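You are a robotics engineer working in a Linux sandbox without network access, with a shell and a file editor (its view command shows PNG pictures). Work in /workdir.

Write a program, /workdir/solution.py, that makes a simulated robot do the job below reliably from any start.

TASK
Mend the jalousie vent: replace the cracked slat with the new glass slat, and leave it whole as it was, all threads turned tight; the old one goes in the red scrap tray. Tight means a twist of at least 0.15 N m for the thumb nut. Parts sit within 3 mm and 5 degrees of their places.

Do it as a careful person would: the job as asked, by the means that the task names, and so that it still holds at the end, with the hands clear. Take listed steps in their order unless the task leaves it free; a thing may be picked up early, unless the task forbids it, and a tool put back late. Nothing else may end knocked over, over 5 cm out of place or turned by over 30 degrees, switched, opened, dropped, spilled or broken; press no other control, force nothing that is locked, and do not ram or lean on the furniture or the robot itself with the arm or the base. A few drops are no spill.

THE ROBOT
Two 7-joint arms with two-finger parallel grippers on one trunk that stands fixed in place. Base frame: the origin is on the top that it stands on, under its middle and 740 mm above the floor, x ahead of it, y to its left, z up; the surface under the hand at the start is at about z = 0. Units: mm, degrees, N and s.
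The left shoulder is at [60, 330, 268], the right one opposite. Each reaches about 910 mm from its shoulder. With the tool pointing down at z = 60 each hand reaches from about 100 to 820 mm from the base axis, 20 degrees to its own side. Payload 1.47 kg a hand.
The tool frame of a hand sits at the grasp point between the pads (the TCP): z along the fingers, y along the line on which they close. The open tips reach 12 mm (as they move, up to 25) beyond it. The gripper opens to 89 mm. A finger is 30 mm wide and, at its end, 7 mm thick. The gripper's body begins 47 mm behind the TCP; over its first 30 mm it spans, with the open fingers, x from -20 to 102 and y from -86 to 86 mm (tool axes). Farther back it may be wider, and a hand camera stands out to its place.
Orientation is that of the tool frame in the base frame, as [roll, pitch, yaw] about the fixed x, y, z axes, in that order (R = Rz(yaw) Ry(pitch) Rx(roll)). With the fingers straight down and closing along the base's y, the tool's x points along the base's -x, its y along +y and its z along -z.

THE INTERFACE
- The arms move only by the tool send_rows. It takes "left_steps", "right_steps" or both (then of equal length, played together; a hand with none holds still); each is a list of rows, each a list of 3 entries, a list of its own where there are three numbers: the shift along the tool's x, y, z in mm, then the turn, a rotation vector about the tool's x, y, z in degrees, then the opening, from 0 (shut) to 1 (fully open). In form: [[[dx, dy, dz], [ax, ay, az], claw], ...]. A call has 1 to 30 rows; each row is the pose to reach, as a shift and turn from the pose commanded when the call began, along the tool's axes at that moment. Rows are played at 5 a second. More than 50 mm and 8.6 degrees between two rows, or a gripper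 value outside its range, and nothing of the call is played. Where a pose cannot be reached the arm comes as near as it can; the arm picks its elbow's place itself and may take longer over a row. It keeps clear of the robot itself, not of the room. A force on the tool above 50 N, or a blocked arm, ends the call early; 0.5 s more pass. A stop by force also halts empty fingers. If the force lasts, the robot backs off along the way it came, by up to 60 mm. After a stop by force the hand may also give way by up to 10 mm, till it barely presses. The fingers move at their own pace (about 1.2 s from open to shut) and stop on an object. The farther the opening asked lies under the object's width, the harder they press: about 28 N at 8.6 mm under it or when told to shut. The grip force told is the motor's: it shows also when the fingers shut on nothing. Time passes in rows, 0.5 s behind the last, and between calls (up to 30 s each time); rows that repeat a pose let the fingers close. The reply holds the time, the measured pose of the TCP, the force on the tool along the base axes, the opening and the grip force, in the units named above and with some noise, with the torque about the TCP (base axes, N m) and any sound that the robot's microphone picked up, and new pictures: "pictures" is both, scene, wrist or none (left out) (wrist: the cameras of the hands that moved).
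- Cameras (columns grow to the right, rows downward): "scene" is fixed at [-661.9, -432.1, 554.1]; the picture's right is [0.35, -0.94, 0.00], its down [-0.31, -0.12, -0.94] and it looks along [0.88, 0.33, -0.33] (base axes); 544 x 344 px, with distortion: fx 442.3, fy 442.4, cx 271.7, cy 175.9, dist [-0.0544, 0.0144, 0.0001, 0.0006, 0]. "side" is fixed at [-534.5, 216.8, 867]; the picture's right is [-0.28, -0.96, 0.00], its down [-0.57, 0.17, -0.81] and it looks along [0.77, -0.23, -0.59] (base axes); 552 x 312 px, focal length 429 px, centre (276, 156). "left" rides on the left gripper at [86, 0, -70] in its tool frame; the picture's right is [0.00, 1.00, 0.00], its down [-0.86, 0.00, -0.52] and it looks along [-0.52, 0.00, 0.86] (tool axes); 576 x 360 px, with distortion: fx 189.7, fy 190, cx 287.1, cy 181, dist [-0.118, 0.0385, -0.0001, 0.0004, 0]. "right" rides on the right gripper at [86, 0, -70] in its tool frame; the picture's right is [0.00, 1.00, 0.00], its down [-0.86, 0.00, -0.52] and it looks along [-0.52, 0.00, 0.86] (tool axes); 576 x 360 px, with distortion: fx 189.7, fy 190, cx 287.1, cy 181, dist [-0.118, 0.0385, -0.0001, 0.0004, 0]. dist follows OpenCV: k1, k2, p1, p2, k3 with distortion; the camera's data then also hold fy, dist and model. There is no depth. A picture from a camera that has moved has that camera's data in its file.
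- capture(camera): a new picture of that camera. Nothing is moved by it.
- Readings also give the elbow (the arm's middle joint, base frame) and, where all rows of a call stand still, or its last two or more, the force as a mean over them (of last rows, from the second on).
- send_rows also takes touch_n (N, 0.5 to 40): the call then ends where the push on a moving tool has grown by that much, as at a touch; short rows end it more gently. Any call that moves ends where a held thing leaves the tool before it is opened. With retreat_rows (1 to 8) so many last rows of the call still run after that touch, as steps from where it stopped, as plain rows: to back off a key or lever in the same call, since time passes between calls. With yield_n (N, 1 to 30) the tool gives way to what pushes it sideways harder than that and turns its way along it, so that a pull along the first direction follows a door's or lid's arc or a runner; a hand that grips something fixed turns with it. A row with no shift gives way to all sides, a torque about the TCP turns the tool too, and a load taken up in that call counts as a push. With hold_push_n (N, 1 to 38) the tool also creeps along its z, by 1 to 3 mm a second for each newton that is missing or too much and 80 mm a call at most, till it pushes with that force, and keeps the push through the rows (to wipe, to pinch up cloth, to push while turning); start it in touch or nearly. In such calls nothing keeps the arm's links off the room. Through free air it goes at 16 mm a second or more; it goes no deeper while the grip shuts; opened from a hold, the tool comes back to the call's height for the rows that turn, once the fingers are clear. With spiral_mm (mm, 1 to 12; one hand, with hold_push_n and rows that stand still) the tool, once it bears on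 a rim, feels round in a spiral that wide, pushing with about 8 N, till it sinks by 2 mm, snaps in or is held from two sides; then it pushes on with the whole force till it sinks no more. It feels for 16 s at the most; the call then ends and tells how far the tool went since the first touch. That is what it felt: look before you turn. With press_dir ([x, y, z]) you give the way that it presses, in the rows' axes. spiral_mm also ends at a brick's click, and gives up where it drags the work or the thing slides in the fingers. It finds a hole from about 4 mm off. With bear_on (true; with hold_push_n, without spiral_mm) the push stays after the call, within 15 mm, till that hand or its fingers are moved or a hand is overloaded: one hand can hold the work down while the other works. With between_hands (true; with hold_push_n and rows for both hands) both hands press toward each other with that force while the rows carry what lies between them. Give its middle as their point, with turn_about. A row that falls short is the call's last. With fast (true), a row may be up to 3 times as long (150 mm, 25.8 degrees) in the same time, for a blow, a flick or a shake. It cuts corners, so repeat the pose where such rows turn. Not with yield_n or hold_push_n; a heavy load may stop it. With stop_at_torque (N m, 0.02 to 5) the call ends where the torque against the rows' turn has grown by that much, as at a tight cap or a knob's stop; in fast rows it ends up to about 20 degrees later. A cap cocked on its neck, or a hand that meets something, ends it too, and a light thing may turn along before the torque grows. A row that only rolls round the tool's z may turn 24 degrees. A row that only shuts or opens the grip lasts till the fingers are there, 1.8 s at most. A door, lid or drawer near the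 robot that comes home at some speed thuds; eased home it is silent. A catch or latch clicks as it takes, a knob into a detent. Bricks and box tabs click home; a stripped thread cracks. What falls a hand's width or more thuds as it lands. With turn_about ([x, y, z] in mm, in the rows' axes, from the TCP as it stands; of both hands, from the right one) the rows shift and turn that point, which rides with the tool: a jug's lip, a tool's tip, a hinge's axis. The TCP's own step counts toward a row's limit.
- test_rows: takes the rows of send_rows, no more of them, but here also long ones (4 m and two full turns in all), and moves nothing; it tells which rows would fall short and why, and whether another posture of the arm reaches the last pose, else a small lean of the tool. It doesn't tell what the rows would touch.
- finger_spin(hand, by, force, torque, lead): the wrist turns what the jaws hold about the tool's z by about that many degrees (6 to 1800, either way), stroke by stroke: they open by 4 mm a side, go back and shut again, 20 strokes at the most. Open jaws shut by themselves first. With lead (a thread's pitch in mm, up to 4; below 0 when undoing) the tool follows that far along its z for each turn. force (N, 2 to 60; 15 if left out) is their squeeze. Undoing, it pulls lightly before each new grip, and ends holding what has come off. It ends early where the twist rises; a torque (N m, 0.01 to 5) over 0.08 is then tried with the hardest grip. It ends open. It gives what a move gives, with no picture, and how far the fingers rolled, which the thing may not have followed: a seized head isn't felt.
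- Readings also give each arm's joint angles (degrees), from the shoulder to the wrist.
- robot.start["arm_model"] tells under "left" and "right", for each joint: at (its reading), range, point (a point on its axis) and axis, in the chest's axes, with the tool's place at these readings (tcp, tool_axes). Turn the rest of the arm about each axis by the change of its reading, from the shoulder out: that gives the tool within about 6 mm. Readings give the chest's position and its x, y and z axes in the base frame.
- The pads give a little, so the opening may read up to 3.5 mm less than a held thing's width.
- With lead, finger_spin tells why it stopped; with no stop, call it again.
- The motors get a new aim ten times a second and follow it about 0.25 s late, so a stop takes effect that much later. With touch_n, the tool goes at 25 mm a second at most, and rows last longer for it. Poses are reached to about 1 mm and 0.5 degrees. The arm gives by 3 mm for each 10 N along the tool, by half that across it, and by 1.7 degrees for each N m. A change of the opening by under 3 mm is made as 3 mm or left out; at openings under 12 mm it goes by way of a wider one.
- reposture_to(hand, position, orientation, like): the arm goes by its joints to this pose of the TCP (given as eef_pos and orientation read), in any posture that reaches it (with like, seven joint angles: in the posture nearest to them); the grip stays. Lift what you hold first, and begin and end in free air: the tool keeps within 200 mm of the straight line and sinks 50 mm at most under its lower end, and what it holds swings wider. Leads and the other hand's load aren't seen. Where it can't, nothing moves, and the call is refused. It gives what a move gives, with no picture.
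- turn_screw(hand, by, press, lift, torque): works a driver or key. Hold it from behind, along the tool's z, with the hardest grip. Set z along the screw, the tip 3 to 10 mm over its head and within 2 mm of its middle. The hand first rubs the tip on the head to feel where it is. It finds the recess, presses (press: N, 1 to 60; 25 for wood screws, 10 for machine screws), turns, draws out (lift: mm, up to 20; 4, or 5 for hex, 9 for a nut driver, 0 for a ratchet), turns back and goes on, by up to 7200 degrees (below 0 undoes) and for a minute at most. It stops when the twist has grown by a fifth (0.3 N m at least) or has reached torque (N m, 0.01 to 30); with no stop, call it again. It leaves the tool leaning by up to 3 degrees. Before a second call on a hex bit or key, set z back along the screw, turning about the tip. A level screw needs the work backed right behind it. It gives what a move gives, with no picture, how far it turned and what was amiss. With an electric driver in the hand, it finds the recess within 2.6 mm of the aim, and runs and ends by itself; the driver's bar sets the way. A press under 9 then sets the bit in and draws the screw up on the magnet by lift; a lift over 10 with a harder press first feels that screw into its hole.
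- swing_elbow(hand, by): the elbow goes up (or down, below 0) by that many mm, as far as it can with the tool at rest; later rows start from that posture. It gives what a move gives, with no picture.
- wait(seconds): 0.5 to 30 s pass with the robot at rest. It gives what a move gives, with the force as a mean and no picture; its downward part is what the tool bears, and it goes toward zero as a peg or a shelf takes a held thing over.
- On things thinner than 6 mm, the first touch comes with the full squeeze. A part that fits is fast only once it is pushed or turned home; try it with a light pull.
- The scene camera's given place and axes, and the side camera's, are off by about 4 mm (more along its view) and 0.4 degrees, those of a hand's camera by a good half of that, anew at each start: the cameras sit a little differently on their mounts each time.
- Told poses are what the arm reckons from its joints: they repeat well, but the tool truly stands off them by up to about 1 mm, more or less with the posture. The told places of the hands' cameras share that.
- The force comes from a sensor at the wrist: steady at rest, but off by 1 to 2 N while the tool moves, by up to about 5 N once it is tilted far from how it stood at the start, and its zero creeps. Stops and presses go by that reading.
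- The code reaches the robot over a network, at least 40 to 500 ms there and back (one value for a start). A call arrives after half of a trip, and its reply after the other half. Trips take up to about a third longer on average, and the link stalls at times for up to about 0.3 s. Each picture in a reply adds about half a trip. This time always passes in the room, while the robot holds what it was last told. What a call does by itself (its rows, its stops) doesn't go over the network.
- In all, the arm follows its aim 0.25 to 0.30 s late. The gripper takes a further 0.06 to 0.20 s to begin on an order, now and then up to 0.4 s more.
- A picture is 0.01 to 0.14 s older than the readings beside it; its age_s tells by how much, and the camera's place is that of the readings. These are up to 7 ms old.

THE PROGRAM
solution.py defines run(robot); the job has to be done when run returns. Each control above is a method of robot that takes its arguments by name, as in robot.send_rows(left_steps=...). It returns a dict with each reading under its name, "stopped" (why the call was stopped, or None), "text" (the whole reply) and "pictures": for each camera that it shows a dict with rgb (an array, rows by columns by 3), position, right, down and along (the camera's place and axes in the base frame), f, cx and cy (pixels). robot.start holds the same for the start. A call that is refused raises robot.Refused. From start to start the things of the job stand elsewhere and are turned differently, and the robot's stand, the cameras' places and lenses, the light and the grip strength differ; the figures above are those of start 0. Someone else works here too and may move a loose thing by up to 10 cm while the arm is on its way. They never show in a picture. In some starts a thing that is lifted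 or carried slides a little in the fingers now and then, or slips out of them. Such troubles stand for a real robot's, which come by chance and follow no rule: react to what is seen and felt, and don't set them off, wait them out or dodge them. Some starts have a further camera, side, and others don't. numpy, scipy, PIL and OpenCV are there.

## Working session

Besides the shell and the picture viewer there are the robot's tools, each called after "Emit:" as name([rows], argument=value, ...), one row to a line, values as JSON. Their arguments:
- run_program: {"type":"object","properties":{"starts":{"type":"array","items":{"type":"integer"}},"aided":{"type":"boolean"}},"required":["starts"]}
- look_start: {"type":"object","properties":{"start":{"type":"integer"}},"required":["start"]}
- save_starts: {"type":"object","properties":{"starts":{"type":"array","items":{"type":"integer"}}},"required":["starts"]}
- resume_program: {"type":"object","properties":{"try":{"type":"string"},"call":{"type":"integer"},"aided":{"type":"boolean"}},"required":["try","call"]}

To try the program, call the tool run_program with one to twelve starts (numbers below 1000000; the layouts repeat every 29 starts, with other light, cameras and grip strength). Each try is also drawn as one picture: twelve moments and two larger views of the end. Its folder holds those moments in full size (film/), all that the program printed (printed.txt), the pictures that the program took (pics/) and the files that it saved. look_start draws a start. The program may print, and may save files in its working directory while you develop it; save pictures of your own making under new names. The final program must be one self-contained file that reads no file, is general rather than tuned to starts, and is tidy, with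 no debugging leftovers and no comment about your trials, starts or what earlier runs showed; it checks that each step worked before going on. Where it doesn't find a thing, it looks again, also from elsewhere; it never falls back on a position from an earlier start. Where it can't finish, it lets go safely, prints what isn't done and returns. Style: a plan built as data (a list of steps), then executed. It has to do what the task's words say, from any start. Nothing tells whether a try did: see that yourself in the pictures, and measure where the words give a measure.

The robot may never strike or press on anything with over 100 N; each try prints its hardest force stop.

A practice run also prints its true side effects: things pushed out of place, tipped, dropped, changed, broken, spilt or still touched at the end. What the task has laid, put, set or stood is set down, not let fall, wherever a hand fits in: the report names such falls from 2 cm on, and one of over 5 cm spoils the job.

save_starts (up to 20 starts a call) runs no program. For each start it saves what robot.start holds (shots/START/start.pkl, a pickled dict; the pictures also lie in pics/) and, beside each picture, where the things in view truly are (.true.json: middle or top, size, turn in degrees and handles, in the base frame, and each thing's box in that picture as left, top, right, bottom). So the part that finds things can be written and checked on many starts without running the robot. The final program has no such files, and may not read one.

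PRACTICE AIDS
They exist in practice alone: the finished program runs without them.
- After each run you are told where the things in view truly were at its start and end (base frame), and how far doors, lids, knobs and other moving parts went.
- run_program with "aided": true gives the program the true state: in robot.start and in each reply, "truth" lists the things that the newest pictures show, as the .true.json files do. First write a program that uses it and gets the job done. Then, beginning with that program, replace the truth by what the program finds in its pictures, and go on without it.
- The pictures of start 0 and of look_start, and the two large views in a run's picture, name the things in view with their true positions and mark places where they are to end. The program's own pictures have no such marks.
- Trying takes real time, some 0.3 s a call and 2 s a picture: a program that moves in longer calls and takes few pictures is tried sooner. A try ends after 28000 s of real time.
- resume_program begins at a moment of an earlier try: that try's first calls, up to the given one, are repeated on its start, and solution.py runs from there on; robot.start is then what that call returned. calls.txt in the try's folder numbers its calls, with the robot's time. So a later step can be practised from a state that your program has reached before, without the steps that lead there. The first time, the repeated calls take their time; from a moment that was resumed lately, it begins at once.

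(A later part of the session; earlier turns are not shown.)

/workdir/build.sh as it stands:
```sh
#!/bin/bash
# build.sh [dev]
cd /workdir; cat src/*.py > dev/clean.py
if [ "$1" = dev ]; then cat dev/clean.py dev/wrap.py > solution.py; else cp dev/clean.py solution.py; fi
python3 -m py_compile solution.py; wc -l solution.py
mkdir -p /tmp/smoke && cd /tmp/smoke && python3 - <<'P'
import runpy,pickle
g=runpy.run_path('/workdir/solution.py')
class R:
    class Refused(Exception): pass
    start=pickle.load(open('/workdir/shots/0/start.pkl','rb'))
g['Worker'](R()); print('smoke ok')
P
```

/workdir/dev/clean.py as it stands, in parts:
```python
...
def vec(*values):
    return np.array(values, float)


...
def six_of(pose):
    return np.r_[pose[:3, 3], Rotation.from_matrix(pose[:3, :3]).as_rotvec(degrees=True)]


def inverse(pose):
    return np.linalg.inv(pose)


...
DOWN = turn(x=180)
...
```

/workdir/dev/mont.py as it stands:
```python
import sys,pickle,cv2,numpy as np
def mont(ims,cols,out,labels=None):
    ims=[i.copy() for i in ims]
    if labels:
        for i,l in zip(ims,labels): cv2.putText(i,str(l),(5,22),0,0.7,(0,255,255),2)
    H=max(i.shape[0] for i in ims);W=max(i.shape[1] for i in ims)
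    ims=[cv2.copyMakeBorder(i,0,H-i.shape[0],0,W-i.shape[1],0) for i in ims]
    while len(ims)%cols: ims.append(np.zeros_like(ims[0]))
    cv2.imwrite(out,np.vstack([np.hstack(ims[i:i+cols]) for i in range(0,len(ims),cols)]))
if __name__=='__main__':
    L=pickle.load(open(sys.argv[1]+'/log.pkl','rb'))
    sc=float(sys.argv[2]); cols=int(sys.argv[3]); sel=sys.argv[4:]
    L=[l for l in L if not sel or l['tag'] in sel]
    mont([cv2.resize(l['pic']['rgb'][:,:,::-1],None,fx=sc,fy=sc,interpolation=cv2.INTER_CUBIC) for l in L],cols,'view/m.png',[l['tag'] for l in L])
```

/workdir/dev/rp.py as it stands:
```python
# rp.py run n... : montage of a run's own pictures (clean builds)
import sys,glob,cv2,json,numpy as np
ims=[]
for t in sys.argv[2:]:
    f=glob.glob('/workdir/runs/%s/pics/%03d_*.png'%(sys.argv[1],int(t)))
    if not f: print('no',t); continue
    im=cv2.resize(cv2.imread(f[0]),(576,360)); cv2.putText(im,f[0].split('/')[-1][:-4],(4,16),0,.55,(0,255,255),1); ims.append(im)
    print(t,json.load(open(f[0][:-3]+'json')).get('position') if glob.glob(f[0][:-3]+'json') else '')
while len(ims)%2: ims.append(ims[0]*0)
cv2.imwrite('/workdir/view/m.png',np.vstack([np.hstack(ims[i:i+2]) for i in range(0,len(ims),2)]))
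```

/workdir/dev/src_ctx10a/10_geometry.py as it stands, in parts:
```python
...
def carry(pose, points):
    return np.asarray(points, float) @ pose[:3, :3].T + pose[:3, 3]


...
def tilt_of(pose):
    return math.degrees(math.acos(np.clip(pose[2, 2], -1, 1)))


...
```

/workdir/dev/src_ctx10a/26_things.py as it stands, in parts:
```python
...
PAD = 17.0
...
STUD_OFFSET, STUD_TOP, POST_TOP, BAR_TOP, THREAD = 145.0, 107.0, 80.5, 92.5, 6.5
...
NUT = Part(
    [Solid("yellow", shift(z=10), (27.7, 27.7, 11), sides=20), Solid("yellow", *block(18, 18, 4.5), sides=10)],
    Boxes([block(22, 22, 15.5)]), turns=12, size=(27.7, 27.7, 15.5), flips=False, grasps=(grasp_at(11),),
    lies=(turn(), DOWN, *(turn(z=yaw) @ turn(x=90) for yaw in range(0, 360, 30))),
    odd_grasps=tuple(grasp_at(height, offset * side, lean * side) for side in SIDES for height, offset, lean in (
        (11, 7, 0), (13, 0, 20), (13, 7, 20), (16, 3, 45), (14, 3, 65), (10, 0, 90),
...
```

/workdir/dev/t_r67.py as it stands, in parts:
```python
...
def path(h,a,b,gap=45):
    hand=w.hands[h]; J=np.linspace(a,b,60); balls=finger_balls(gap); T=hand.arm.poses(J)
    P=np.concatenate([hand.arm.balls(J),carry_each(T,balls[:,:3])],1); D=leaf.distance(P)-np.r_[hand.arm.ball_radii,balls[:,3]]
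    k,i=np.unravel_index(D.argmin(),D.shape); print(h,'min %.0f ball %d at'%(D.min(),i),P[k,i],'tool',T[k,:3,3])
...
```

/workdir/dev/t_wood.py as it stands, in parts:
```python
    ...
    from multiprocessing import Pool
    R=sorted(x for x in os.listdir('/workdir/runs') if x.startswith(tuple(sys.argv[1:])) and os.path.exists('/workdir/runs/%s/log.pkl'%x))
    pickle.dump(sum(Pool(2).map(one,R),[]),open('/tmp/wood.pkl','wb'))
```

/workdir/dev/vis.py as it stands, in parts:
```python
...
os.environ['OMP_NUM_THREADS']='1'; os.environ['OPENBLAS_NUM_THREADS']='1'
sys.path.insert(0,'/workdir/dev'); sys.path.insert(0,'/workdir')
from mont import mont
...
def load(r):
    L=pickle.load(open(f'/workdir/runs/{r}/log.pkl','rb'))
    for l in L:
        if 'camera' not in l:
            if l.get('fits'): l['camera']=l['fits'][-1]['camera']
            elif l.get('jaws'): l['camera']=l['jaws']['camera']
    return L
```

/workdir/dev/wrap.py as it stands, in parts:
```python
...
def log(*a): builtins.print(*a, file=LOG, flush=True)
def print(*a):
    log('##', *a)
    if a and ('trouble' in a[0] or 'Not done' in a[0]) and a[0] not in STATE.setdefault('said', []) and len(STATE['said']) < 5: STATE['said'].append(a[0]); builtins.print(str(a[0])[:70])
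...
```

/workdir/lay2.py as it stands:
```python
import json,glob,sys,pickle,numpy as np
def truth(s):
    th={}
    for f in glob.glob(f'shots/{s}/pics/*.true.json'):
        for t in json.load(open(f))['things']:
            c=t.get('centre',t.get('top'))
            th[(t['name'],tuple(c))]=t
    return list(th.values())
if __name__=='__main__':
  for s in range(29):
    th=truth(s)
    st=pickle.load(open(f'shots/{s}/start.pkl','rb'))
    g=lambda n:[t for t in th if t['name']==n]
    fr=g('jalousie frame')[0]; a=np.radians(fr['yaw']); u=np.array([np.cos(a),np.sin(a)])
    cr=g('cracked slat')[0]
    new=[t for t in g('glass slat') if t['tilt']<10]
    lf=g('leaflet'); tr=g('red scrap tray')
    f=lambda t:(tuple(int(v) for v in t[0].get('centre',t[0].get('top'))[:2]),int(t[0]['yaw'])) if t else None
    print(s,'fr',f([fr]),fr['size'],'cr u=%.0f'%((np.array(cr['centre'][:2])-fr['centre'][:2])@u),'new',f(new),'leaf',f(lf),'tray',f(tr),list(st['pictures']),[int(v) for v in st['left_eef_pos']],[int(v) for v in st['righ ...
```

View /workdir/view/m.png

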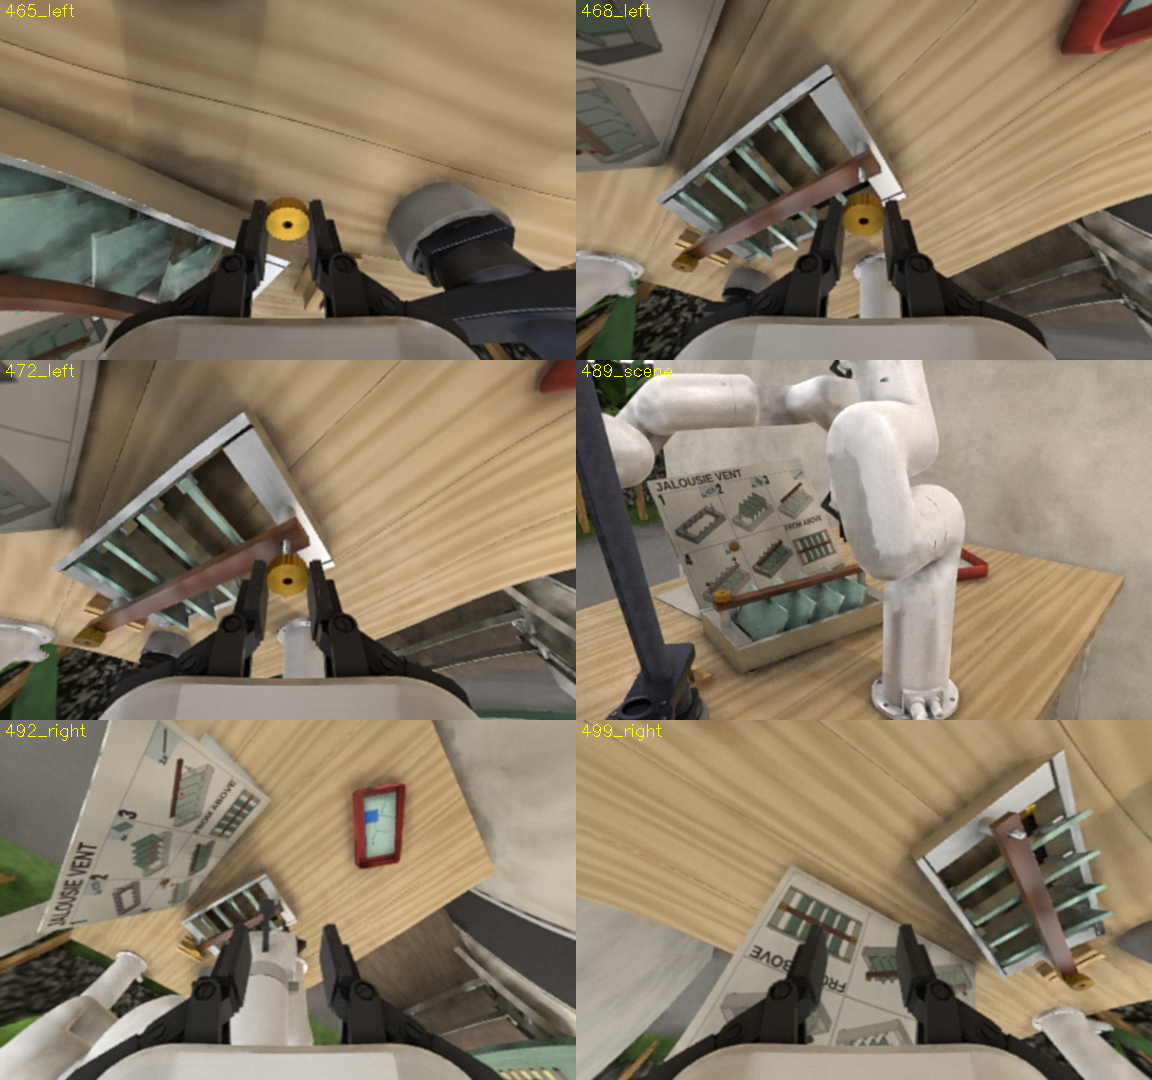

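```bash
cd /workdir; cat > solution.py <<'E'
def run(robot):
    print(robot.start['text'][:1500])
    for d in ([0,0,-3],[0,0,-30],[0,0,5],[5,0,0],[-5,0,0],[0,5,0],[0,-5,0]):
        print(d, robot.test_rows(left_steps=[[d,[0,0,0],0.2]])['text'][:260])
E
```

```text
(no output)
```

Emit:
resume_program(try="025_start177", call=432)

```text
start 177: the program ran to its end; ended at 884 s after 7 calls; force stops 0; side effects: lv nut1 is still touched; picture: runs/026_start177/film.png
truly, at the start (base frame, mm): jalousie frame middle [305.0, -164.0, 53.0], turned -60.0 degrees; glass slat middle [264.0, -94.0, 44.0], turned -60.0 degrees; glass slat middle [292.0, -142.0, 44.0], turned -60.0 degrees; glass slat middle [150.0, 34.0, 48.0], turned -42.0 degrees; glass slat middle [347.0, -237.0, 44.0], turned -60.0 degrees; keeper bar middle [305.0, -164.0, 87.0], turned -60.0 degrees; thumb nut middle [232.0, -38.0, 100.0], turned -60.0 degrees; thumb nut middle [377.0, -290.0, 100.0], turned -60.0 degrees; cracked slat middle [319.0, -189.0, 44.0], turned -60.0 degrees; red scrap tray top [572.0, -539.0, 4.0], turned -79.0 degrees; leaflet middle [553.0, -61.0, 133.0], turned -45.0 degrees; scrap tray middle [572.0, -539.0, 18.0], turned -79.0 degrees; slat holder middle [150.0, 34.0, 17.0], turned -42.0 degrees
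truly, at the end (base frame, mm): jalousie frame middle [305.0, -164.0, 53.0], turned -60.0 degrees; glass slat middle [265.0, -94.0, 44.0], turned -60.0 degrees; glass slat middle [292.0, -142.0, 44.0], turned -60.0 degrees; glass slat middle [319.0, -190.0, 44.0], turned -60.0 degrees; glass slat middle [347.0, -237.0, 44.0], turned -60.0 degrees; keeper bar middle [305.0, -164.0, 87.0], turned -60.0 degrees; thumb nut middle [233.0, -39.0, 100.0], turned -97.0 degrees; thumb nut middle [374.0, -286.0, 114.0], turned -105.0 degrees; cracked slat middle [575.0, -550.0, 7.0], turned -76.0 degrees; red scrap tray top [572.0, -539.0, 4.0], turned -79.0 degrees; leaflet middle [553.0, -61.0, 133.0], turned -45.0 degrees; scrap tray middle [572.0, -539.0, 18.0], turned -79.0 degrees; slat holder middle [150.0, 34.0, 17.0], turned -42.0 degrees
time_s: 882.0
left_eef_pos: [376.5, -285.9, 141.1]
left_orientation: [179.7, 9.8, -0.4]
left_wrist_force: [-0.4, 0.6, 4.4]
left_mean force: [-0.78, 1.17, 4.56]
left_moment: [-0.03, -0.06, -0.01]
left_finger_gap: 26.7
left_grip_force: 23.1
left_joint angles: [56.2, 65.6, 13.4, 29.8, -3.4, 89.6, 62.0]
left_elbow: [210.2, 84.0, 343.1]
left hand out of reach, approached as far as the arm can: row 2 (row 2: the arm is stretched; short by 0.0 mm and 0.0 degrees)
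right_eef_pos: [562.8, -317.0, 429.6]
right_orientation: [-179.5, -0.4, -0.1]
right_wrist_force: [0.1, -0.2, 0.6]
right_mean force: [0.05, -0.25, 0.39]
right_moment: [0.04, 0.04, -0.01]
right_finger_gap: 45.9
right_grip_force: 0.0
right_joint angles: [50.0, 15.8, -61.7, 72.2, 14.7, 99.6, -8.1]
right_elbow: [162.1, -280.0, 543.0]
left joints allow a turn about the tool's z of: [0.0, 0.0]
the left tool went since the first touch: [3.3, 1.1, 0.0]
chest position: [0.0, -0.1, 267.9]
chest axes: [[1.0, 0.0, 0.0001], [0.0, 1.0, 0.0], [-0.0001, 0.0, 1.0]]
[0, 0, -3] every row is in reach
[0, 0, -30] left hand would fall short: row 1 (row 1: the arm is stretched; short by 30.0 mm and 0.0 degrees; no clear posture reaches the last pose from here; it does with the tool turned by [-11.0, -10.0, 2.0] degrees about the base axes)
[0, 0, 5] every row is in reach
[5, 0, 0] left hand would fall short: row 1 (row 1: the arm is stretched; short by 6.0 mm and 0.0 degrees; no clear posture reaches the last pose from here; it does with the tool turned by [-11.0, -10.0, 2.0] degrees about the base axes)
[-5, 0, 0] every row is in reach
[0, 5, 0] left hand would fall short: row 1 (row 1: the arm is stretched; short by 6.0 mm and 0.0 degrees; no clear posture reaches the last pose from here; it does with the tool turned by [-11.0, -10.0, 2.0] degrees about the base axes)
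[0, -5, 0] every row is in reach
```

```bash
cd /workdir; python3 - <<'E'
import json,glob,numpy as np
exec(open('dev/clean.py').read())
np.set_printoptions(precision=1,suppress=True)
for n in (454,457,465,468,472):
    j=json.load(open(glob.glob('runs/025_start177/pics/%d_*.json'%n)[0]))
    C=np.eye(4); C[:3,:3]=np.array([j['right'],j['down'],j['along']]).T; C[:3,3]=j['position']
    M=np.eye(4); M[:3,:3]=np.array([[0,1,0],[-.857,0,-.515],[-.515,0,.857]]).T; M[:3,3]=(86,0,-70)
    T=C@inverse(M); print(n,T[:3,3],Rotation.from_matrix(T[:3,:3]).as_euler('xyz',degrees=True))
print(STUD_TOP,BAR_TOP,THREAD,PAD,[six_of(g@DOWN) for g in NUT.grasps],[six_of(g@DOWN) for g in NUT.odd_grasps])
import cv2
ims=[cv2.resize(cv2.imread(glob.glob('runs/025_start177/pics/%d_*.png'%n)[0])[165:275,233:343],None,fx=4,fy=4,interpolation=cv2.INTER_CUBIC) for n in (465,468,472)]
cv2.imwrite('view/m.png',np.hstack(ims))
E
cat src/26_things.py
```

```text
454 [ 115.5 -135.9   88.5] [-180.    0. -120.]
457 [ 115.8 -134.3   33.7] [ 179.9    0.4 -120.6]
465 [ 114.7 -136.2   89.1] [ 180.     0.3 -120.1]
468 [ 376.6 -291.1  171.7] [-179.8    3.5   -0.4]
472 [ 371.9 -290.5  142.6] [180.    6.1  -0.2]
107.0 92.5 6.5 17.0 [array([ 0.,  0., 28., -0.,  0.,  0.])] [array([-7.,  0., 28., -0.,  0.,  0.]), array([ -5.8,   0. ,  29. ,  -0. , -20. ,  -0. ]), array([-12.8,   0. ,  29. ,  -0. , -20. ,  -0. ]), array([-15.,   0.,  28.,  -0., -45.,  -0.]), array([-18.4,   0. ,  21.2,  -0. , -65. ,  -0. ]), array([-17.,   0.,  10.,  -0., -90.,  -0.]), array([ -15.4,    0. ,   -7.2,   -0. , -115. ,   -0. ]), array([ -13.9,    0. ,   -9.8,   -0. , -125. ,   -0. ]), array([  -8.5,    0. ,  -13.7,   -0. , -150. ,   -0. ]), array([  -3.,    0.,  -11.,   -0., -180.,   -0.]), array([ 7.,  0., 28., -0.,  0.,  0.]), array([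 5.8,  0. , 29. , -0. , 20. ,  0. ]), array([12.8,  0. , 29. , -0. , 20. ,  0. ]), array([15.,  0., 28., -0., 45.,  0.]), array([18.4,  0. , 21.2, -0. , 65. ,  0. ]), array([17.,  0., 10., -0., 90.,  0.]), array([ 15.4,   0. ,  -7.2,  -0. , 115. ,   0. ]), array([ 13.9,   0. ,  -9.8,  -0. , 125. ,   0. ]), array([  8.5,   0. , -13.7,  -0. , 150. ,   0. ]), array([  3.,   0., -11.,  -0., 180.,   0.])]


# ---------------------------------------------------------------- the things of the job

FULL_OPENING = 89.0
PAD = 17.0


@dataclasses.dataclass(eq=False)
class Kind:
    """What a thing looks like and the room it takes. Its origin is at its foot."""
    solids: list
    body: Boxes
    turns: int = 2
    snug: bool = True

    def __post_init__(self):
        self.alike = [turn(z=360 * k / self.turns) for k in range(self.turns)]
        self.skin = np.concatenate([
            carry(middle, lattice(*(np.linspace(-0.5, 0.5, 2 + int(length / 35)) * length for length in size)))
            for middle, size in self.body.boxes])


@dataclasses.dataclass(eq=False)
class Part(Kind):
    """A kind of thing that the hands move. A grasp is the tool's pose in the part's frame. The odd grasps are for
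    a part that lies anyhow, the rests are the leans that it may then be set down with, the best first,
    and the lies are the ways that it comes to lie on a level surface."""
    size: tuple = ()
    slack: float = 18.0
    flips: bool = True
    reversing_cost: float = 0.0
    grasps: tuple = ()
    odd_grasps: tuple = ()
    rests: tuple = ()
    lies: tuple = (turn(),)

    def __post_init__(self):
        super().__post_init__()
        self.middle = shift(z=self.size[2] / 2)
        self.alike += [alike @ shift(z=self.size[2]) @ DOWN for alike in self.alike if self.flips]

    def either_way(self, pose):
        """The poses that look the same as this one, each with its cost."""
        return [(pose @ alike, self.reversing_cost * (k > 0)) for k, alike in enumerate(self.alike)]

    def width(self, grasp):
        return round(float(self.size[np.argmax(np.abs(grasp[:3, 1]))]), 1)

    def approach(self, grasp):
        return min(self.width(grasp) + self.slack, FULL_OPENING - 2)

    def squeeze(self, grasp):
        return self.width(grasp) - 9 if self.width(grasp) > 21 else 0.0


def block(length, width, top, x=0.0, y=0.0):
    return shift(x, y, top / 2), vec(length, width, top)


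def grasp_at(height, offset=0.0, lean=0.0):
    """The tool's pose when the pads, leaning within the x-z plane, lie on the point at that height."""
    return shift(offset, 0, height) @ turn(y=lean) @ shift(z=PAD) @ DOWN


def tipped(angle):
    """The leaflet's pose when it is tipped back over the rear edge of its foot."""
    return shift(y=95) @ turn(x=-angle) @ shift(y=-95)


SIDES = (-1, 1)
STUD_OFFSET, STUD_TOP, POST_TOP, BAR_TOP, THREAD = 145.0, 107.0, 80.5, 92.5, 6.5
SLAT_SEATS = [shift(29.3 + 55 * k, 0, 44.3) @ turn(y=30.9) @ turn(z=90) @ shift(z=-37.5) for k in range(-2, 2)]
RAILS = ([block(320, 9.2, 46, y=83.4 * side) for side in SIDES]
         + [block(29.7, 152, 45.3, x=145.15 * side) for side in SIDES])
STUDS = [block(width, width, top, x=STUD_OFFSET * side) for side in SIDES for width, top in ((14, POST_TOP), (5, STUD_TOP))]
TRAY_WALLS = ([block(110, 185, 4)] + [block(4, 185, 35, x=53 * side) for side in SIDES]
              + [block(110, 4, 35, y=90.5 * side) for side in SIDES])
BOARD = shift(y=-94) @ turn(x=60) @ shift(y=150), vec(422, 301, 3)
PRINTED_SLATS = [Solid("glass", BOARD[0] @ shift(x, y, 2) @ turn(z=slant), (length, width, 1), top_only=True)
                 for x, y, slant, length, width in ((8, 54, 20, 76, 40), (2, -82, 20, 76, 28), (137, -85, 0, 80, 58))]

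FRAME = Kind([Solid("white", *rail, top_only=True) for rail in RAILS], Boxes(RAILS + STUDS), turns=1)
HOLDER = Kind([], Boxes([block(70, 100, 34)]))
TRAY = Kind([Solid("red", *block(110, 185, 35))], Boxes(TRAY_WALLS))
LEAFLET = Kind([Solid("white", *BOARD), *PRINTED_SLATS], Boxes([BOARD, block(420, 190, 6)]), turns=1)
LEAFLET_BERTH = Boxes([(BOARD[0], BOARD[1] + (24, 36, 20))])
TOPPLED = 75.0
TOPPLED_LEAFLET = Kind([solid.at(tipped(TOPPLED)) for solid in LEAFLET.solids], LEAFLET.body.at(tipped(TOPPLED)), turns=1)

NUT = Part(
    [Solid("yellow", shift(z=10), (27.7, 27.7, 11), sides=20), Solid("yellow", *block(18, 18, 4.5), sides=10)],
    Boxes([block(22, 22, 15.5)]), turns=12, size=(27.7, 27.7, 15.5), flips=False, grasps=(grasp_at(11),),
    lies=(turn(), DOWN, *(turn(z=yaw) @ turn(x=90) for yaw in range(0, 360, 30))),
    odd_grasps=tuple(grasp_at(height, offset * side, lean * side) for side in SIDES for height, offset, lean in (
        (11, 7, 0), (13, 0, 20), (13, 7, 20), (16, 3, 45), (14, 3, 65), (10, 0, 90),
        (0, 0, 115), (0, 0, 125), (1, 0, 150), (6, 3, 180))),
    rests=tuple(turn(y=lean) for lean in (0, -20, 20, -55, 55, -90, 90, 180)))
BAR = Part(
    [Solid("brown", *block(320, 22, 12))], Boxes([block(320, 22, 12)]), snug=False,
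    size=(320, 22, 12), reversing_cost=4.0, lies=(turn(), turn(x=90)),
    grasps=tuple(side @ grasp_at(10.5, 62) for side in (turn(), turn(z=180))),
    odd_grasps=tuple(across @ grasp_at(height, offset, lean) for across, height in ((turn(), 10.5), (shift(z=6) @ turn(x=90), 7))
                     for offset in (-100, -62, -20, 20, 62, 100) for lean in (0, math.copysign(25, offset))),
    rests=tuple(turn(x=lean) for lean in (0, -45, 45)))
SLAT = Part(
    [Solid("glass", *block(150, 6, 75))], Boxes([block(150, 6, 75)]), size=(150, 6, 75), slack=12.0, lies=(turn(x=90),),
    grasps=tuple(grasp_at(64, offset, lean) for offset in (0, -25, 25, -45, 45)
                 for lean in (0, -20, 20, -40, 40, -55, 55) if offset * lean >= 0),
    odd_grasps=tuple(grasp_at(height, offset * side, lean * side) for side in SIDES for height, offset, leans in (
        (64, 45, (-20, -40)), (66, 66, (-25, 0, 25, 45, 65, 90, 115)), (37.5, 66, (45, 70, 90))) for lean in leans)
    + tuple(shift(z=37.5) @ turn(x=90) @ grasp_at(height, offset, lean) for offset in (-64, -35, 0, 35, 64)
            for height, lean in ((-6, 0), (0, -25), (0, 25))),
    rests=(turn(x=90), turn(x=-90), turn(x=50), turn(x=-50), turn(x=50) @ turn(y=90), turn(x=50) @ turn(y=-90)))


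class Thing:
    """A thing, which lies on the table or rides on its bearer: another thing or a hand. Unless found, it has no pose."""

    def __init__(self, name, kind, local=None, bearer=None):
        self.name, self.kind, self.local, self.bearer, self.place, self.last_seen = name, kind, local, bearer, None, None

    @property
    def pose(self):
        if self.bearer is None:
            return self.local
        return None if self.bearer.pose is None else self.bearer.pose @ self.local

    @property
    def grasp(self):
        return inverse(self.local)

    def rest(self, pose, bearer=None, place=None):
        self.local, self.bearer, self.place = pose if bearer is None else inverse(bearer.pose) @ pose, bearer, place

    def lose(self):
        self.last_seen = self.pose
        self.rest(None)
```

View /workdir/view/m.png

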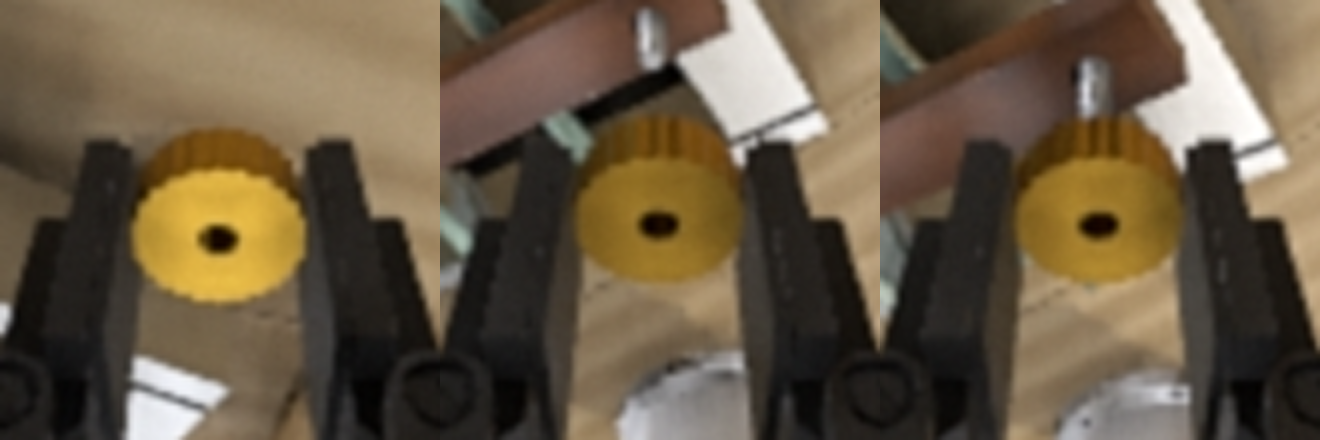

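```bash
cd /workdir; ./build.sh >/dev/null; cat src/24_fit.py; cat dev/vis.py | head -40; cat > /tmp/j1.py <<'E'
import sys; sys.path.insert(0,'/workdir/dev')
from vis import *
out=[]
for r in sorted(os.listdir('/workdir/runs')):
    if not os.path.exists('/workdir/runs/%s/log.pkl'%r) or r<'015': continue
    for l in load(r):
        j=l.get('jaws')
        if j and 'nut' in j['name'] and l['truth']:
            mid=(j['after']@NUT.middle)[:3,3]; c=[t for t in l['truth'] if t['name']=='thumb nut' and np.linalg.norm(np.subtract(t['centre'],mid))<25]
            if c: out.append(dict(run=r,tag=l['tag'],l={k:l[k] for k in l if k!='truth'},t=c[0]))
pickle.dump(out,open('/tmp/nutjaws.pkl','wb')); print(len(out), out[0]['t'], out[0]['l'].keys())
E
python3 /tmp/j1.py
```

```text
# ---------------------------------------------------------------- finding shapes in pictures

ON_TABLE = vec(15, 15, 0, 0, 0, 8)
MOUNT_SPREAD = vec(2.5, 2.5, 3.5, 0.3, 0.3, 0.3)


def evidence(views, colour, points, hidden_by=Boxes()):
    """For each point, the share of the views onto it that show the colour there."""
    shown, count = np.zeros(len(points)), np.zeros(len(points))
    for view in views:
        pixels, seen = view.project(points)
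        seen[seen] = ~(view.hidden_by + hidden_by).hide(view.pose[:3, 3], points[seen])
        columns, rows = np.rint(pixels[seen]).astype(int).T
        shown[seen] += view.maps[colour][rows, columns]
        count += seen
    return shown / np.maximum(count, 1 + 0.25 * (len(views) > 2))


def search(shape, views, low, high, step, count, blocked=Boxes()):
    """The likeliest places of a shape that stands on the table between two corners, beside what is blocked, with their scores."""
    pad = math.ceil((np.linalg.norm(shape.edges[:, 0, :2], axis=1).max() + 30) / step)
    xs, ys = (np.arange(-pad, math.ceil((b - a) / step) + pad) * step + a for a, b in zip(low, high))
    layers, marks = {}, []
    for solid in shape.solids:
        share = 1 / sum(other.colour == solid.colour for other in shape.solids) / len(set(shape.edge_colours))
        for points, sign in zip(solid.paint(), (1.0, -0.7)):
            for point in points:
                key = solid.colour, step * round(point[2] / step)
                if key not in layers:
                    layers[key] = evidence(views, key[0], lattice(xs, ys, key[1])).reshape(len(xs), -1).astype(np.float32)
                marks.append((layers[key], point, sign * share / len(points)))
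    yaws = np.linspace(0, shape.period, max(1, round(shape.period * pad / 80)), endpoint=False)
    scores = np.zeros((len(yaws), len(xs) - 2 * pad, len(ys) - 2 * pad), np.float32)
    for score, yaw in zip(scores, yaws):
        cells = pad + np.rint(carry(turn(z=yaw), [mark[1] for mark in marks])[:, :2] / step).astype(int)
        for (layer, _, weight), (i, j) in zip(marks, cells):
            score += np.float32(weight) * layer[i:i + score.shape[0], j:j + score.shape[1]]
    scores[:, blocked.distance(lattice(xs[pad:-pad], ys[pad:-pad], 8)).reshape(scores.shape[1:]) < 35] = -1
    peaks = np.argwhere(scores == ndimage.maximum_filter(scores, (9, 7, 7), mode=("wrap", "nearest", "nearest")))
    peaks = peaks[np.argsort(-scores[tuple(peaks.T)])[:count]]
    return [(flat(xs[i + pad], ys[j + pad], yaws[k]), float(scores[k, i, j])) for k, i, j in peaks]


def match_edges(shape, pose, view, camera, hidden_by, reach):
    """Looks across each visible edge of the shape, up to reach pixels, for the picture's edge of that colour."""
    eye, edges = carry(inverse(pose), camera[:3, 3]), shape.edges
    facing = np.einsum("nfk,nk->nf", edges[:, 2:4], eye - edges[:, 0]) > 0
    pixels, seen = view.project(carry(pose, edges[:, 0]), camera)
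    seen &= facing[:, 0] != facing[:, 1]
    seen[seen] = ~(shape.boxes.at(pose) + view.hidden_by + hidden_by).hide(camera[:3, 3], carry(pose, edges[seen, 0]))
    edges, pixels, colours = edges[seen], pixels[seen], shape.edge_colours[seen]
    if not len(edges):
        return np.zeros((0, 3)), np.zeros((0, 2)), np.zeros((0, 2)), np.zeros(0)
    along = view.project(carry(pose, edges[:, 0] + edges[:, 1]), camera)[0] - pixels
    outward = unit(along[:, ::-1] * (1, -1) + 1e-9)
    outward *= np.sign(np.sum(outward * (pixels - view.project(carry(pose, edges[:, 4]), camera)[0]), axis=1))[:, None]
    offsets = np.arange(-reach - 2, reach + 2.1, 0.5)
    line = pixels[:, None] + offsets[:, None] * outward[:, None]
    strip = [line + side * outward[:, None, ::-1] * (1, -1) for side in (-1, 0, 1)]
    rgb = np.mean([sample(view.rgb, row) for row in strip], axis=0)
    colour = np.zeros(line.shape[:2])
    for name in set(colours):
        colour[colours == name] = sample(view.maps[name], line[colours == name])
    steep = np.linalg.norm(rgb[:, 5:-3] - rgb[:, 3:-5], axis=2) + 1e-6
    ends = np.clip(colour[:, :-8] - colour[:, 8:], 0, 1)
    best = np.clip(np.argmax(steep * ends * np.exp(-0.5 * (offsets[4:-4] / reach) ** 2), axis=1), 2, steep.shape[1] - 3)
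    rows, near = np.arange(len(best))[:, None], best[:, None] + np.arange(-2, 3)
    crest = np.maximum(steep[rows, near] - 0.6 * steep[rows, near].max(axis=1, keepdims=True), 0)
    offset = np.sum(crest * offsets[4:-4][near], axis=1) / crest.sum(axis=1)
    weight = np.clip(2 * ends[rows[:, 0], best] - 0.5, 0, 1) * np.clip(steep[rows[:, 0], best] / 12, 0, 1)
    return edges[:, 0], pixels + offset[:, None] * outward, outward, weight * np.clip(np.linalg.norm(along, axis=1) * 2, 0, 1) ** 0.5


@dataclasses.dataclass
class Fit:
    """A pose, with how many points of its edges agree with the views and their share, and the same for its area."""
    pose: np.ndarray
    mount: np.ndarray
    agreeing: float
    support: float
    area: float = 0.0
    fill: float = 0.0

    @property
    def convincing(self):
        by_edges = self.support > 0.3 and self.agreeing > 15 or self.support > 0.18 and self.agreeing > 70
        return by_edges and self.fill >= 0 or self.fill > 0.6 and self.area > 50


def fit(shape, pose, views, spread=ON_TABLE, reaches=(10, 6, 3, 2), hidden_by=Boxes(), with_mount=False):
    """Lays the shape's edges onto those in the views. spread tells how far off each of the pose's six values may be."""
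    spread = np.r_[spread, MOUNT_SPREAD * with_mount]
    free, values = spread > 0, np.zeros(12)

    def unpack(scaled):
        values[free] = scaled * spread[free]
        return pose @ nudge(values[:6]), nudge(values[6:])

    def misses(scaled):
        place, mount = unpack(scaled)
        return np.concatenate([np.sum((view.project(carry(place, points), view.pose @ mount)[0] - found) * outward, axis=1)
                               for view, (points, found, outward, _) in zip(views, matches)])

    scaled = np.zeros(free.sum())
    for reach in reaches:
        place, mount = unpack(scaled)
        matches = [match_edges(shape, place, view, view.pose @ mount, hidden_by, reach) for view in views]
        weights = np.concatenate([match[3] for match in matches])
        for tolerance in reach * vec(0.6, 0.3, 0.2, 0.2):
            miss = misses(scaled)
            slopes = np.column_stack([(misses(scaled + 1e-4 * axis) - miss) / 1e-4 for axis in np.eye(len(scaled))])
            trust = weights / (1 + (miss / tolerance) ** 2) ** 2
            normal = slopes.T @ (slopes * trust[:, None]) + np.eye(len(scaled))
            scaled = scaled - np.linalg.solve(normal, slopes.T @ (miss * trust) + scaled)
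    agreeing = float(np.sum(weights * (np.abs(misses(scaled)) < 0.5 * reaches[-1])))
    return Fit(*unpack(scaled), agreeing, agreeing / max(len(weights), 1))


class Silhouettes:
    """Rates poses of a shape by how well it fills what shows its colour in the views, unless its lookalikes explain that."""

    def __init__(self, shape, views, others, lookalikes, around):
        self.points, self.normals = (np.concatenate(rows) for rows in zip(*(solid.faces() for solid in shape.solids)))
        self.shape, self.views, self.others, self.around, self.layers = shape, views, others, around, []
        for view in views:
            eye, rays = view.pose[:3, 3], view.rays()
            shown = 2 * cv2.resize(view.maps[shape.solids[0].colour], rays.shape[1::-1], interpolation=cv2.INTER_AREA) - 1
            depth = (others + view.hidden_by).entry(eye, rays)
            explained = lookalikes.entry(eye, rays, grown=2) < depth
            self.layers.append((view, rays, np.dstack([np.minimum(shown, 1 - explained), depth]).astype(np.float32)))

    def cover(self, pose):
        """For each pixel that the shape covers, its area in square mm: above 0 for the colour, below 0 for another."""
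        areas = []
        for view, rays, layer in self.layers:
            eye, (shown, depth) = view.pose[:3, 3], np.moveaxis(layer, -1, 0)
            front = np.minimum(depth, self.shape.boxes.at(pose).entry(eye, rays))
            own = self.shape.own.at(pose).entry(eye, rays, grown=0)
            areas.append(shown * (own < np.minimum(front + 4, FAR)) * np.sum(np.square(eye - self.around)) * 4 / view.focal.prod())
        return np.concatenate(areas, axis=None) / len(self.views)

    def look_up(self, points):
        """For each view: the ways to its eye, and at each point 1 for the colour, -1 for another, 0 if it can't tell."""
        for view, _, layer in self.layers:
            ways = view.pose[:3, 3] - points
            far = np.linalg.norm(ways, axis=-1)
            pixels, seen = view.project(points)
            shown, depth = np.moveaxis(sample(layer, pixels / 2 - 0.25), -1, 0)
            scale = np.sum(np.square(view.pose[:3, 3] - self.around)) / far ** 3
            yield ways * scale[..., None], shown * (seen & (far < depth + 3))

    def rate(self, poses):
        """For many poses at once, roughly what their covers add up to."""
        normals = self.normals @ poses[:, :3, :3].transpose(0, 2, 1)
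        return np.mean([np.sum(np.maximum(np.sum(normals * ways, axis=-1), 0) * shown, axis=1)
                        for ways, shown in self.look_up(carry_each(poses, self.points))], axis=0)

    def clearance(self, poses):
        """For each pose, how far it floats over the table and the other things; below 0 where it sinks in."""
        points = carry_each(poses, self.points)
        return np.minimum(self.others.distance(points), points[..., 2]).min(axis=1)

    def climb(self, poses, spread, resting):
        """Improves the poses by ever smaller random steps, and keeps the few best."""
        def score(poses):
            unlikely = np.maximum(np.abs(self.clearance(poses) - 0.5) - 1.5, 0) / 8 if resting else 0
            return self.rate(poses) * (0.5 + 0.5 / (1 + unlikely ** 2))

        random, scores, rounds = np.random.default_rng(0), score(poses), 40 if resting else 16
        for scale, count in zip(np.geomspace(1, 0.1, rounds), np.geomspace(120 if resting else 20, 3, rounds)):
            best = np.argsort(-scores)[:round(count)]
            steps = random.normal(size=(len(best), 8 + int(60 / count), 6)) * spread * scale
            steps *= (random.random(steps.shape) < 0.5) * (np.arange(steps.shape[1]) > 0)[:, None]
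            trials = poses[best, None] @ nudges(steps.reshape(-1, 6)).reshape(len(best), -1, 4, 4)
            scores = score(trials.reshape(-1, 4, 4)).reshape(len(best), -1)
            poses, scores = trials[np.arange(len(best)), scores.argmax(axis=1)], scores.max(axis=1)
        return list(poses)

    def best_fit(self, starts, spread):
        """Fits the edges from each of the starts. The first counts unless another is clearly better where the two differ."""
        fits = [fit(self.shape, start, self.views, spread, (8, 4, 3, 2), self.others) for start in starts]
        covers = np.array([self.cover(found.pose) for found in fits])
        gains = np.sum(covers - covers[0] - 0.4 * np.abs(covers - covers[0]), axis=1) - 20 * (np.arange(len(fits)) > 0)
        found, cover = fits[np.argmax(gains)], covers[np.argmax(gains)]
        return dataclasses.replace(found, area=cover.sum(), fill=cover.sum() / (np.abs(cover).sum() + 1))
import pickle,sys,time,glob,os,json
os.environ['OMP_NUM_THREADS']='1'; os.environ['OPENBLAS_NUM_THREADS']='1'
sys.path.insert(0,'/workdir/dev'); sys.path.insert(0,'/workdir')
from mont import mont
from lay2 import truth
exec(open('/workdir/dev/clean.py').read())
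np.set_printoptions(precision=2,suppress=True,linewidth=170)
def toolpose(r,h):
    T=np.eye(4); T[:3,:3]=Rotation.from_euler('xyz',r[h+'_orientation'],degrees=True).as_matrix(); T[:3,3]=r[h+'_eef_pos']; return T
def logview(l,mount=np.eye(4)):
    h=l['cam']
    hb=gripper_boxes(l['read'][h+'_finger_gap']).at(toolpose(l['read'],h)) if h in('left','right') else None
    v=View(l['pic'],mount,hb)
    if 'camera' in l: v.pose=l['camera']
    return v
def draw(v,items,mount=np.eye(4),sc=2,reach=2,hb=Boxes()):
    im=cv2.resize(v.rgb[:,:,::-1].astype(np.uint8),None,fx=sc,fy=sc,interpolation=cv2.INTER_CUBIC)
    for shape,pose in items:
        pts,found,out,w=match_edges(shape,pose,v,v.pose@mount,hb,reach)
        px=v.project(carry(pose,pts),v.pose@mount)[0]
        for p,f,o,ww in zip(px,found,out,w):
            c=(0,255,0) if ww>.3 and abs((p-f)@o)<1 else (0,0,255) if ww>.3 else (255,0,255)
            cv2.circle(im,tuple(np.rint(((p+.5)*sc-.5)*16).astype(int)),16,c,-1,cv2.LINE_AA,4)
    return im
def load(r):
    L=pickle.load(open(f'/workdir/runs/{r}/log.pkl','rb'))
    for l in L:
        if 'camera' not in l:
            if l.get('fits'): l['camera']=l['fits'][-1]['camera']
            elif l.get('jaws'): l['camera']=l['jaws']['camera']
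    return L
539 {'name': 'thumb nut', 'centre': [265.0, 84.0, 68.0], 'size': [28.0, 28.0, 16.0], 'yaw': -10.0, 'tilt': 0, 'foot_top_z': [60.0, 76.0]} dict_keys(['tag', 'cam', 'pic', 'read', 'jaws', 'camera'])
```

```bash
cd /workdir; cat > /tmp/j2.py <<'E'
import sys; sys.path.insert(0,'/workdir/dev')
from vis import *
D=pickle.load(open('/tmp/nutjaws.pkl','rb')); np.set_printoptions(precision=1)
rows=[]
for d in D:
    j=d['l']['jaws']; T=j['tool']; t=d['t']
    tr=carry(inverse(T),t['centre']); es=(inverse(T)@j['after']@NUT.middle)[:3,3]
    rows.append((d['run'],d['tag'],tr,es,t['tilt'],tilt_of(j['after']),six_of(inverse(T)@j['after']@DOWN)[4],tilt_of(T@DOWN)))
A=np.array([np.r_[r[2],r[3],r[4:]] for r in rows]); std=(A[:,9]<12)&(A[:,6]<30)
print(len(A),std.sum()); A=A[std]; rows=[r for r,s in zip(rows,std) if s]
pc=lambda v:np.percentile(v,[1,5,25,50,75,95,99])
for k,n in enumerate(('true x','true y','true z','est x','est y','est z','true tilt','est tilt','est swing','tool tilt')): print(n,pc(A[:,k]))
print('err x',pc(A[:,3]-A[:,0]),'err z',pc(A[:,5]-A[:,2]))
for r in rows:
    if abs(r[2][0])>2.5 or abs(r[2][2]-20.3)>2.5 or r[4]>3 or abs(r[6])>4: print(r[0],r[1],'true',r[2],'est',r[3],'tilt true %d est %.0f swing %.0f tool %.0f'%r[4:])
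E
python3 /tmp/j2.py | cut -c1-150 | head -90
```

```text
539 499
true x [-1.2 -0.7 -0.1  0.3  0.8  1.6  2.2]
true y [-1.3 -0.8 -0.3 -0.   0.2  0.7  1. ]
true z [18.7 19.2 19.8 20.4 20.9 21.7 22.2]
est x [-2.  -1.5 -0.7 -0.2  0.3  1.   1.7]
est y [-0.2 -0.1 -0.   0.1  0.1  0.2  0.3]
est z [19.3 19.5 20.  20.4 20.8 21.4 22.6]
true tilt [0. 0. 0. 0. 1. 1. 3.]
est tilt [0.1 0.1 0.3 0.6 0.9 1.9 2.3]
est swing [-1.9 -1.4 -0.4  0.2  0.8  1.9  2.6]
tool tilt [0.  0.  0.1 0.3 0.6 1.3 2.1]
err x [-2.3 -1.8 -1.1 -0.6 -0.1  0.7  1.1] err z [-1.4 -1.  -0.3  0.1  0.4  0.9  1.3]
017_start66 341 true [ 1.1 -0.8 24. ] est [-3.   0.  24.8] tilt true 25 est 1 swing -1 tool 0
017_start66 344 true [ 0.3 -1.  23.9] est [-3.   0.1 24.8] tilt true 25 est 0 swing -1 tool 1
017_start66 359 true [-0.2 -0.7 26.6] est [-0.3  0.1 26.1] tilt true 13 est 12 swing 11 tool 1
017_start66 362 true [-0.1 -0.8 26.3] est [ 0.3  0.2 26.2] tilt true 1 est 2 swing 13 tool 11
017_start69 303 true [ 2.5  0.2 20.2] est [ 2.4  0.1 20.1] tilt true 2 est 2 swing 0 tool 2
019_start94 136 true [ 0.2 -0.7 23.6] est [ 0.7  0.1 22. ] tilt true 0 est 2 swing 2 tool 0
```

```bash
cd /workdir; cat dev/clean.py > solution.py; cat >> solution.py <<'E'


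def run(robot):
    def show(r, tag):
        print(tag, r['time_s'], r['left_eef_pos'], r['left_orientation'], r['left_wrist_force'], r['left_finger_gap'], r['left_joint angles'][3], r['stopped'], [l for l in r['text'].split('\n') if 'reach' in l])
    def true():
        print([(t['centre'], t['tilt']) for t in robot.capture(camera='left')['truth'] if t['name'] == 'thumb nut'])
    g = (27.7 - 9) / 89
    true()
    r = robot.send_rows(left_steps=[[[0, 0, 0], [0, 0, 0], g]] * 2); show(r, 'back'); true()
    R = Rotation.from_euler('xyz', r['left_orientation'], degrees=True).as_matrix()
    up = vec(0, 0, 30) @ R
    r = robot.send_rows(left_steps=[[(up * (k + 1) / 8).tolist(), [0, 0, 0], g] for k in range(8)], touch_n=7); show(r, 'up'); true()
E
```

```text
(no output)
```

Emit:
resume_program(try="025_start177", call=432, aided=true)

```text
start 177: the program ran to its end; ended at 881 s after 5 calls; force stops 0; side effects: lv nut1 is still touched; picture: runs/027_start177/film.png
truly, at the start (base frame, mm): jalousie frame middle [305.0, -164.0, 53.0], turned -60.0 degrees; glass slat middle [264.0, -94.0, 44.0], turned -60.0 degrees; glass slat middle [292.0, -142.0, 44.0], turned -60.0 degrees; glass slat middle [150.0, 34.0, 48.0], turned -42.0 degrees; glass slat middle [347.0, -237.0, 44.0], turned -60.0 degrees; keeper bar middle [305.0, -164.0, 87.0], turned -60.0 degrees; thumb nut middle [232.0, -38.0, 100.0], turned -60.0 degrees; thumb nut middle [377.0, -290.0, 100.0], turned -60.0 degrees; cracked slat middle [319.0, -189.0, 44.0], turned -60.0 degrees; red scrap tray top [572.0, -539.0, 4.0], turned -79.0 degrees; leaflet middle [553.0, -61.0, 133.0], turned -45.0 degrees; scrap tray middle [572.0, -539.0, 18.0], turned -79.0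 degrees; slat holder middle [150.0, 34.0, 17.0], turned -42.0 degrees
truly, at the end (base frame, mm): jalousie frame middle [305.0, -164.0, 53.0], turned -60.0 degrees; glass slat middle [265.0, -94.0, 44.0], turned -60.0 degrees; glass slat middle [292.0, -142.0, 44.0], turned -60.0 degrees; glass slat middle [319.0, -190.0, 44.0], turned -60.0 degrees; glass slat middle [347.0, -237.0, 44.0], turned -60.0 degrees; keeper bar middle [305.0, -164.0, 87.0], turned -60.0 degrees; thumb nut middle [233.0, -39.0, 100.0], turned -97.0 degrees; thumb nut middle [369.0, -280.0, 139.0], turned -105.0 degrees; cracked slat middle [575.0, -550.0, 7.0], turned -76.0 degrees; red scrap tray top [572.0, -539.0, 4.0], turned -79.0 degrees; leaflet middle [553.0, -61.0, 133.0], turned -45.0 degrees; scrap tray middle [572.0, -539.0, 18.0], turned -79.0 degrees; slat holder middle [150.0, 34.0, 17.0], turned -42.0 degrees
[([233.0, -39.0, 100.0], 0), ([370.0, -282.0, 109.0], 3)]
back 877.6 [372.4, -282.5, 135.8] [-179.7, 10.2, -0.3] [-0.3, 0.0, 0.6] 26.7 35.5 None []
[([233.0, -39.0, 100.0], 0), ([370.0, -282.0, 109.0], 3)]
up 880.6 [370.8, -280.5, 164.9] [-179.7, 10.2, -0.3] [-0.1, 0.1, -0.5] 26.7 21.1 None []
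[([233.0, -39.0, 100.0], 0), ([369.0, -280.0, 139.0], 3)]
```

```bash
cd /workdir; ./build.sh > /dev/null; python3 - <<'E'
import json,glob,numpy as np
fs=sorted(glob.glob('runs/025_start178/pics/*.json'),key=lambda f:int(f.split('/')[-1].split('_')[0]))
print(' '.join('%s:%s'%(f.split('/')[-1][:-5].replace('_left','L').replace('_right','R'),','.join('%d'%x for x in json.load(open(f))['position'])) for f in fs if 170<int(f.split('/')[-1].split('_')[0])<380 and 'scene' not in f and 'side' not in f))
E
```

```text
175R:611,-291,159 178L:648,316,499 179R:611,-291,159 183R:700,-122,238 186R:700,-123,182 195R:699,-122,238 198R:665,65,158 205R:666,65,156 208L:648,316,499 209R:666,65,156 213R:706,-72,239 217R:664,-67,165 225R:707,-75,238 236R:480,-61,279 237L:480,213,466 243L:648,317,499 244R:480,-61,279 245R:480,-61,279 255R:481,-10,447 256L:480,207,453 277L:834,42,147 283L:834,40,146 284R:648,-315,499 285L:834,40,145 288L:828,41,150 291L:828,41,150 292R:648,-315,499 293L:828,41,150 296L:799,36,150 302L:797,37,149 303R:648,-315,499 304L:797,37,149 305L:797,37,149 308L:235,35,140 321R:47,94,269 323R:189,174,269 325R:89,186,268 328R:46,84,206 330R:187,165,206 332R:86,175,206 335L:648,316,500 336R:87,175,206 339R:112,185,270 341R:194,43,269 343R:204,143,269 346R:112,186,206 348R:193,44,207 350R:204,144,206 354R:128,104,176 357R:126,106,121 361R:127,103,172 369R:550,96,321 370L:559,324,312
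```

```bash
cd /workdir; python3 dev/rp.py 025_start178 256 277 281 282 284 288 296 303 >/dev/null; ls runs/025_start178/pics | grep -E "^(27|28|29|30)[0-9]_.*png" | tr '\n' ' '
```

```text
277_left.png 281_scene.png 282_side.png 283_left.png 284_right.png 285_left.png 288_left.png 289_scene.png 290_side.png 291_left.png 292_right.png 293_left.png 296_left.png 300_scene.png 301_side.png 302_left.png 303_right.png 304_left.png 305_left.png 308_left.png 
```

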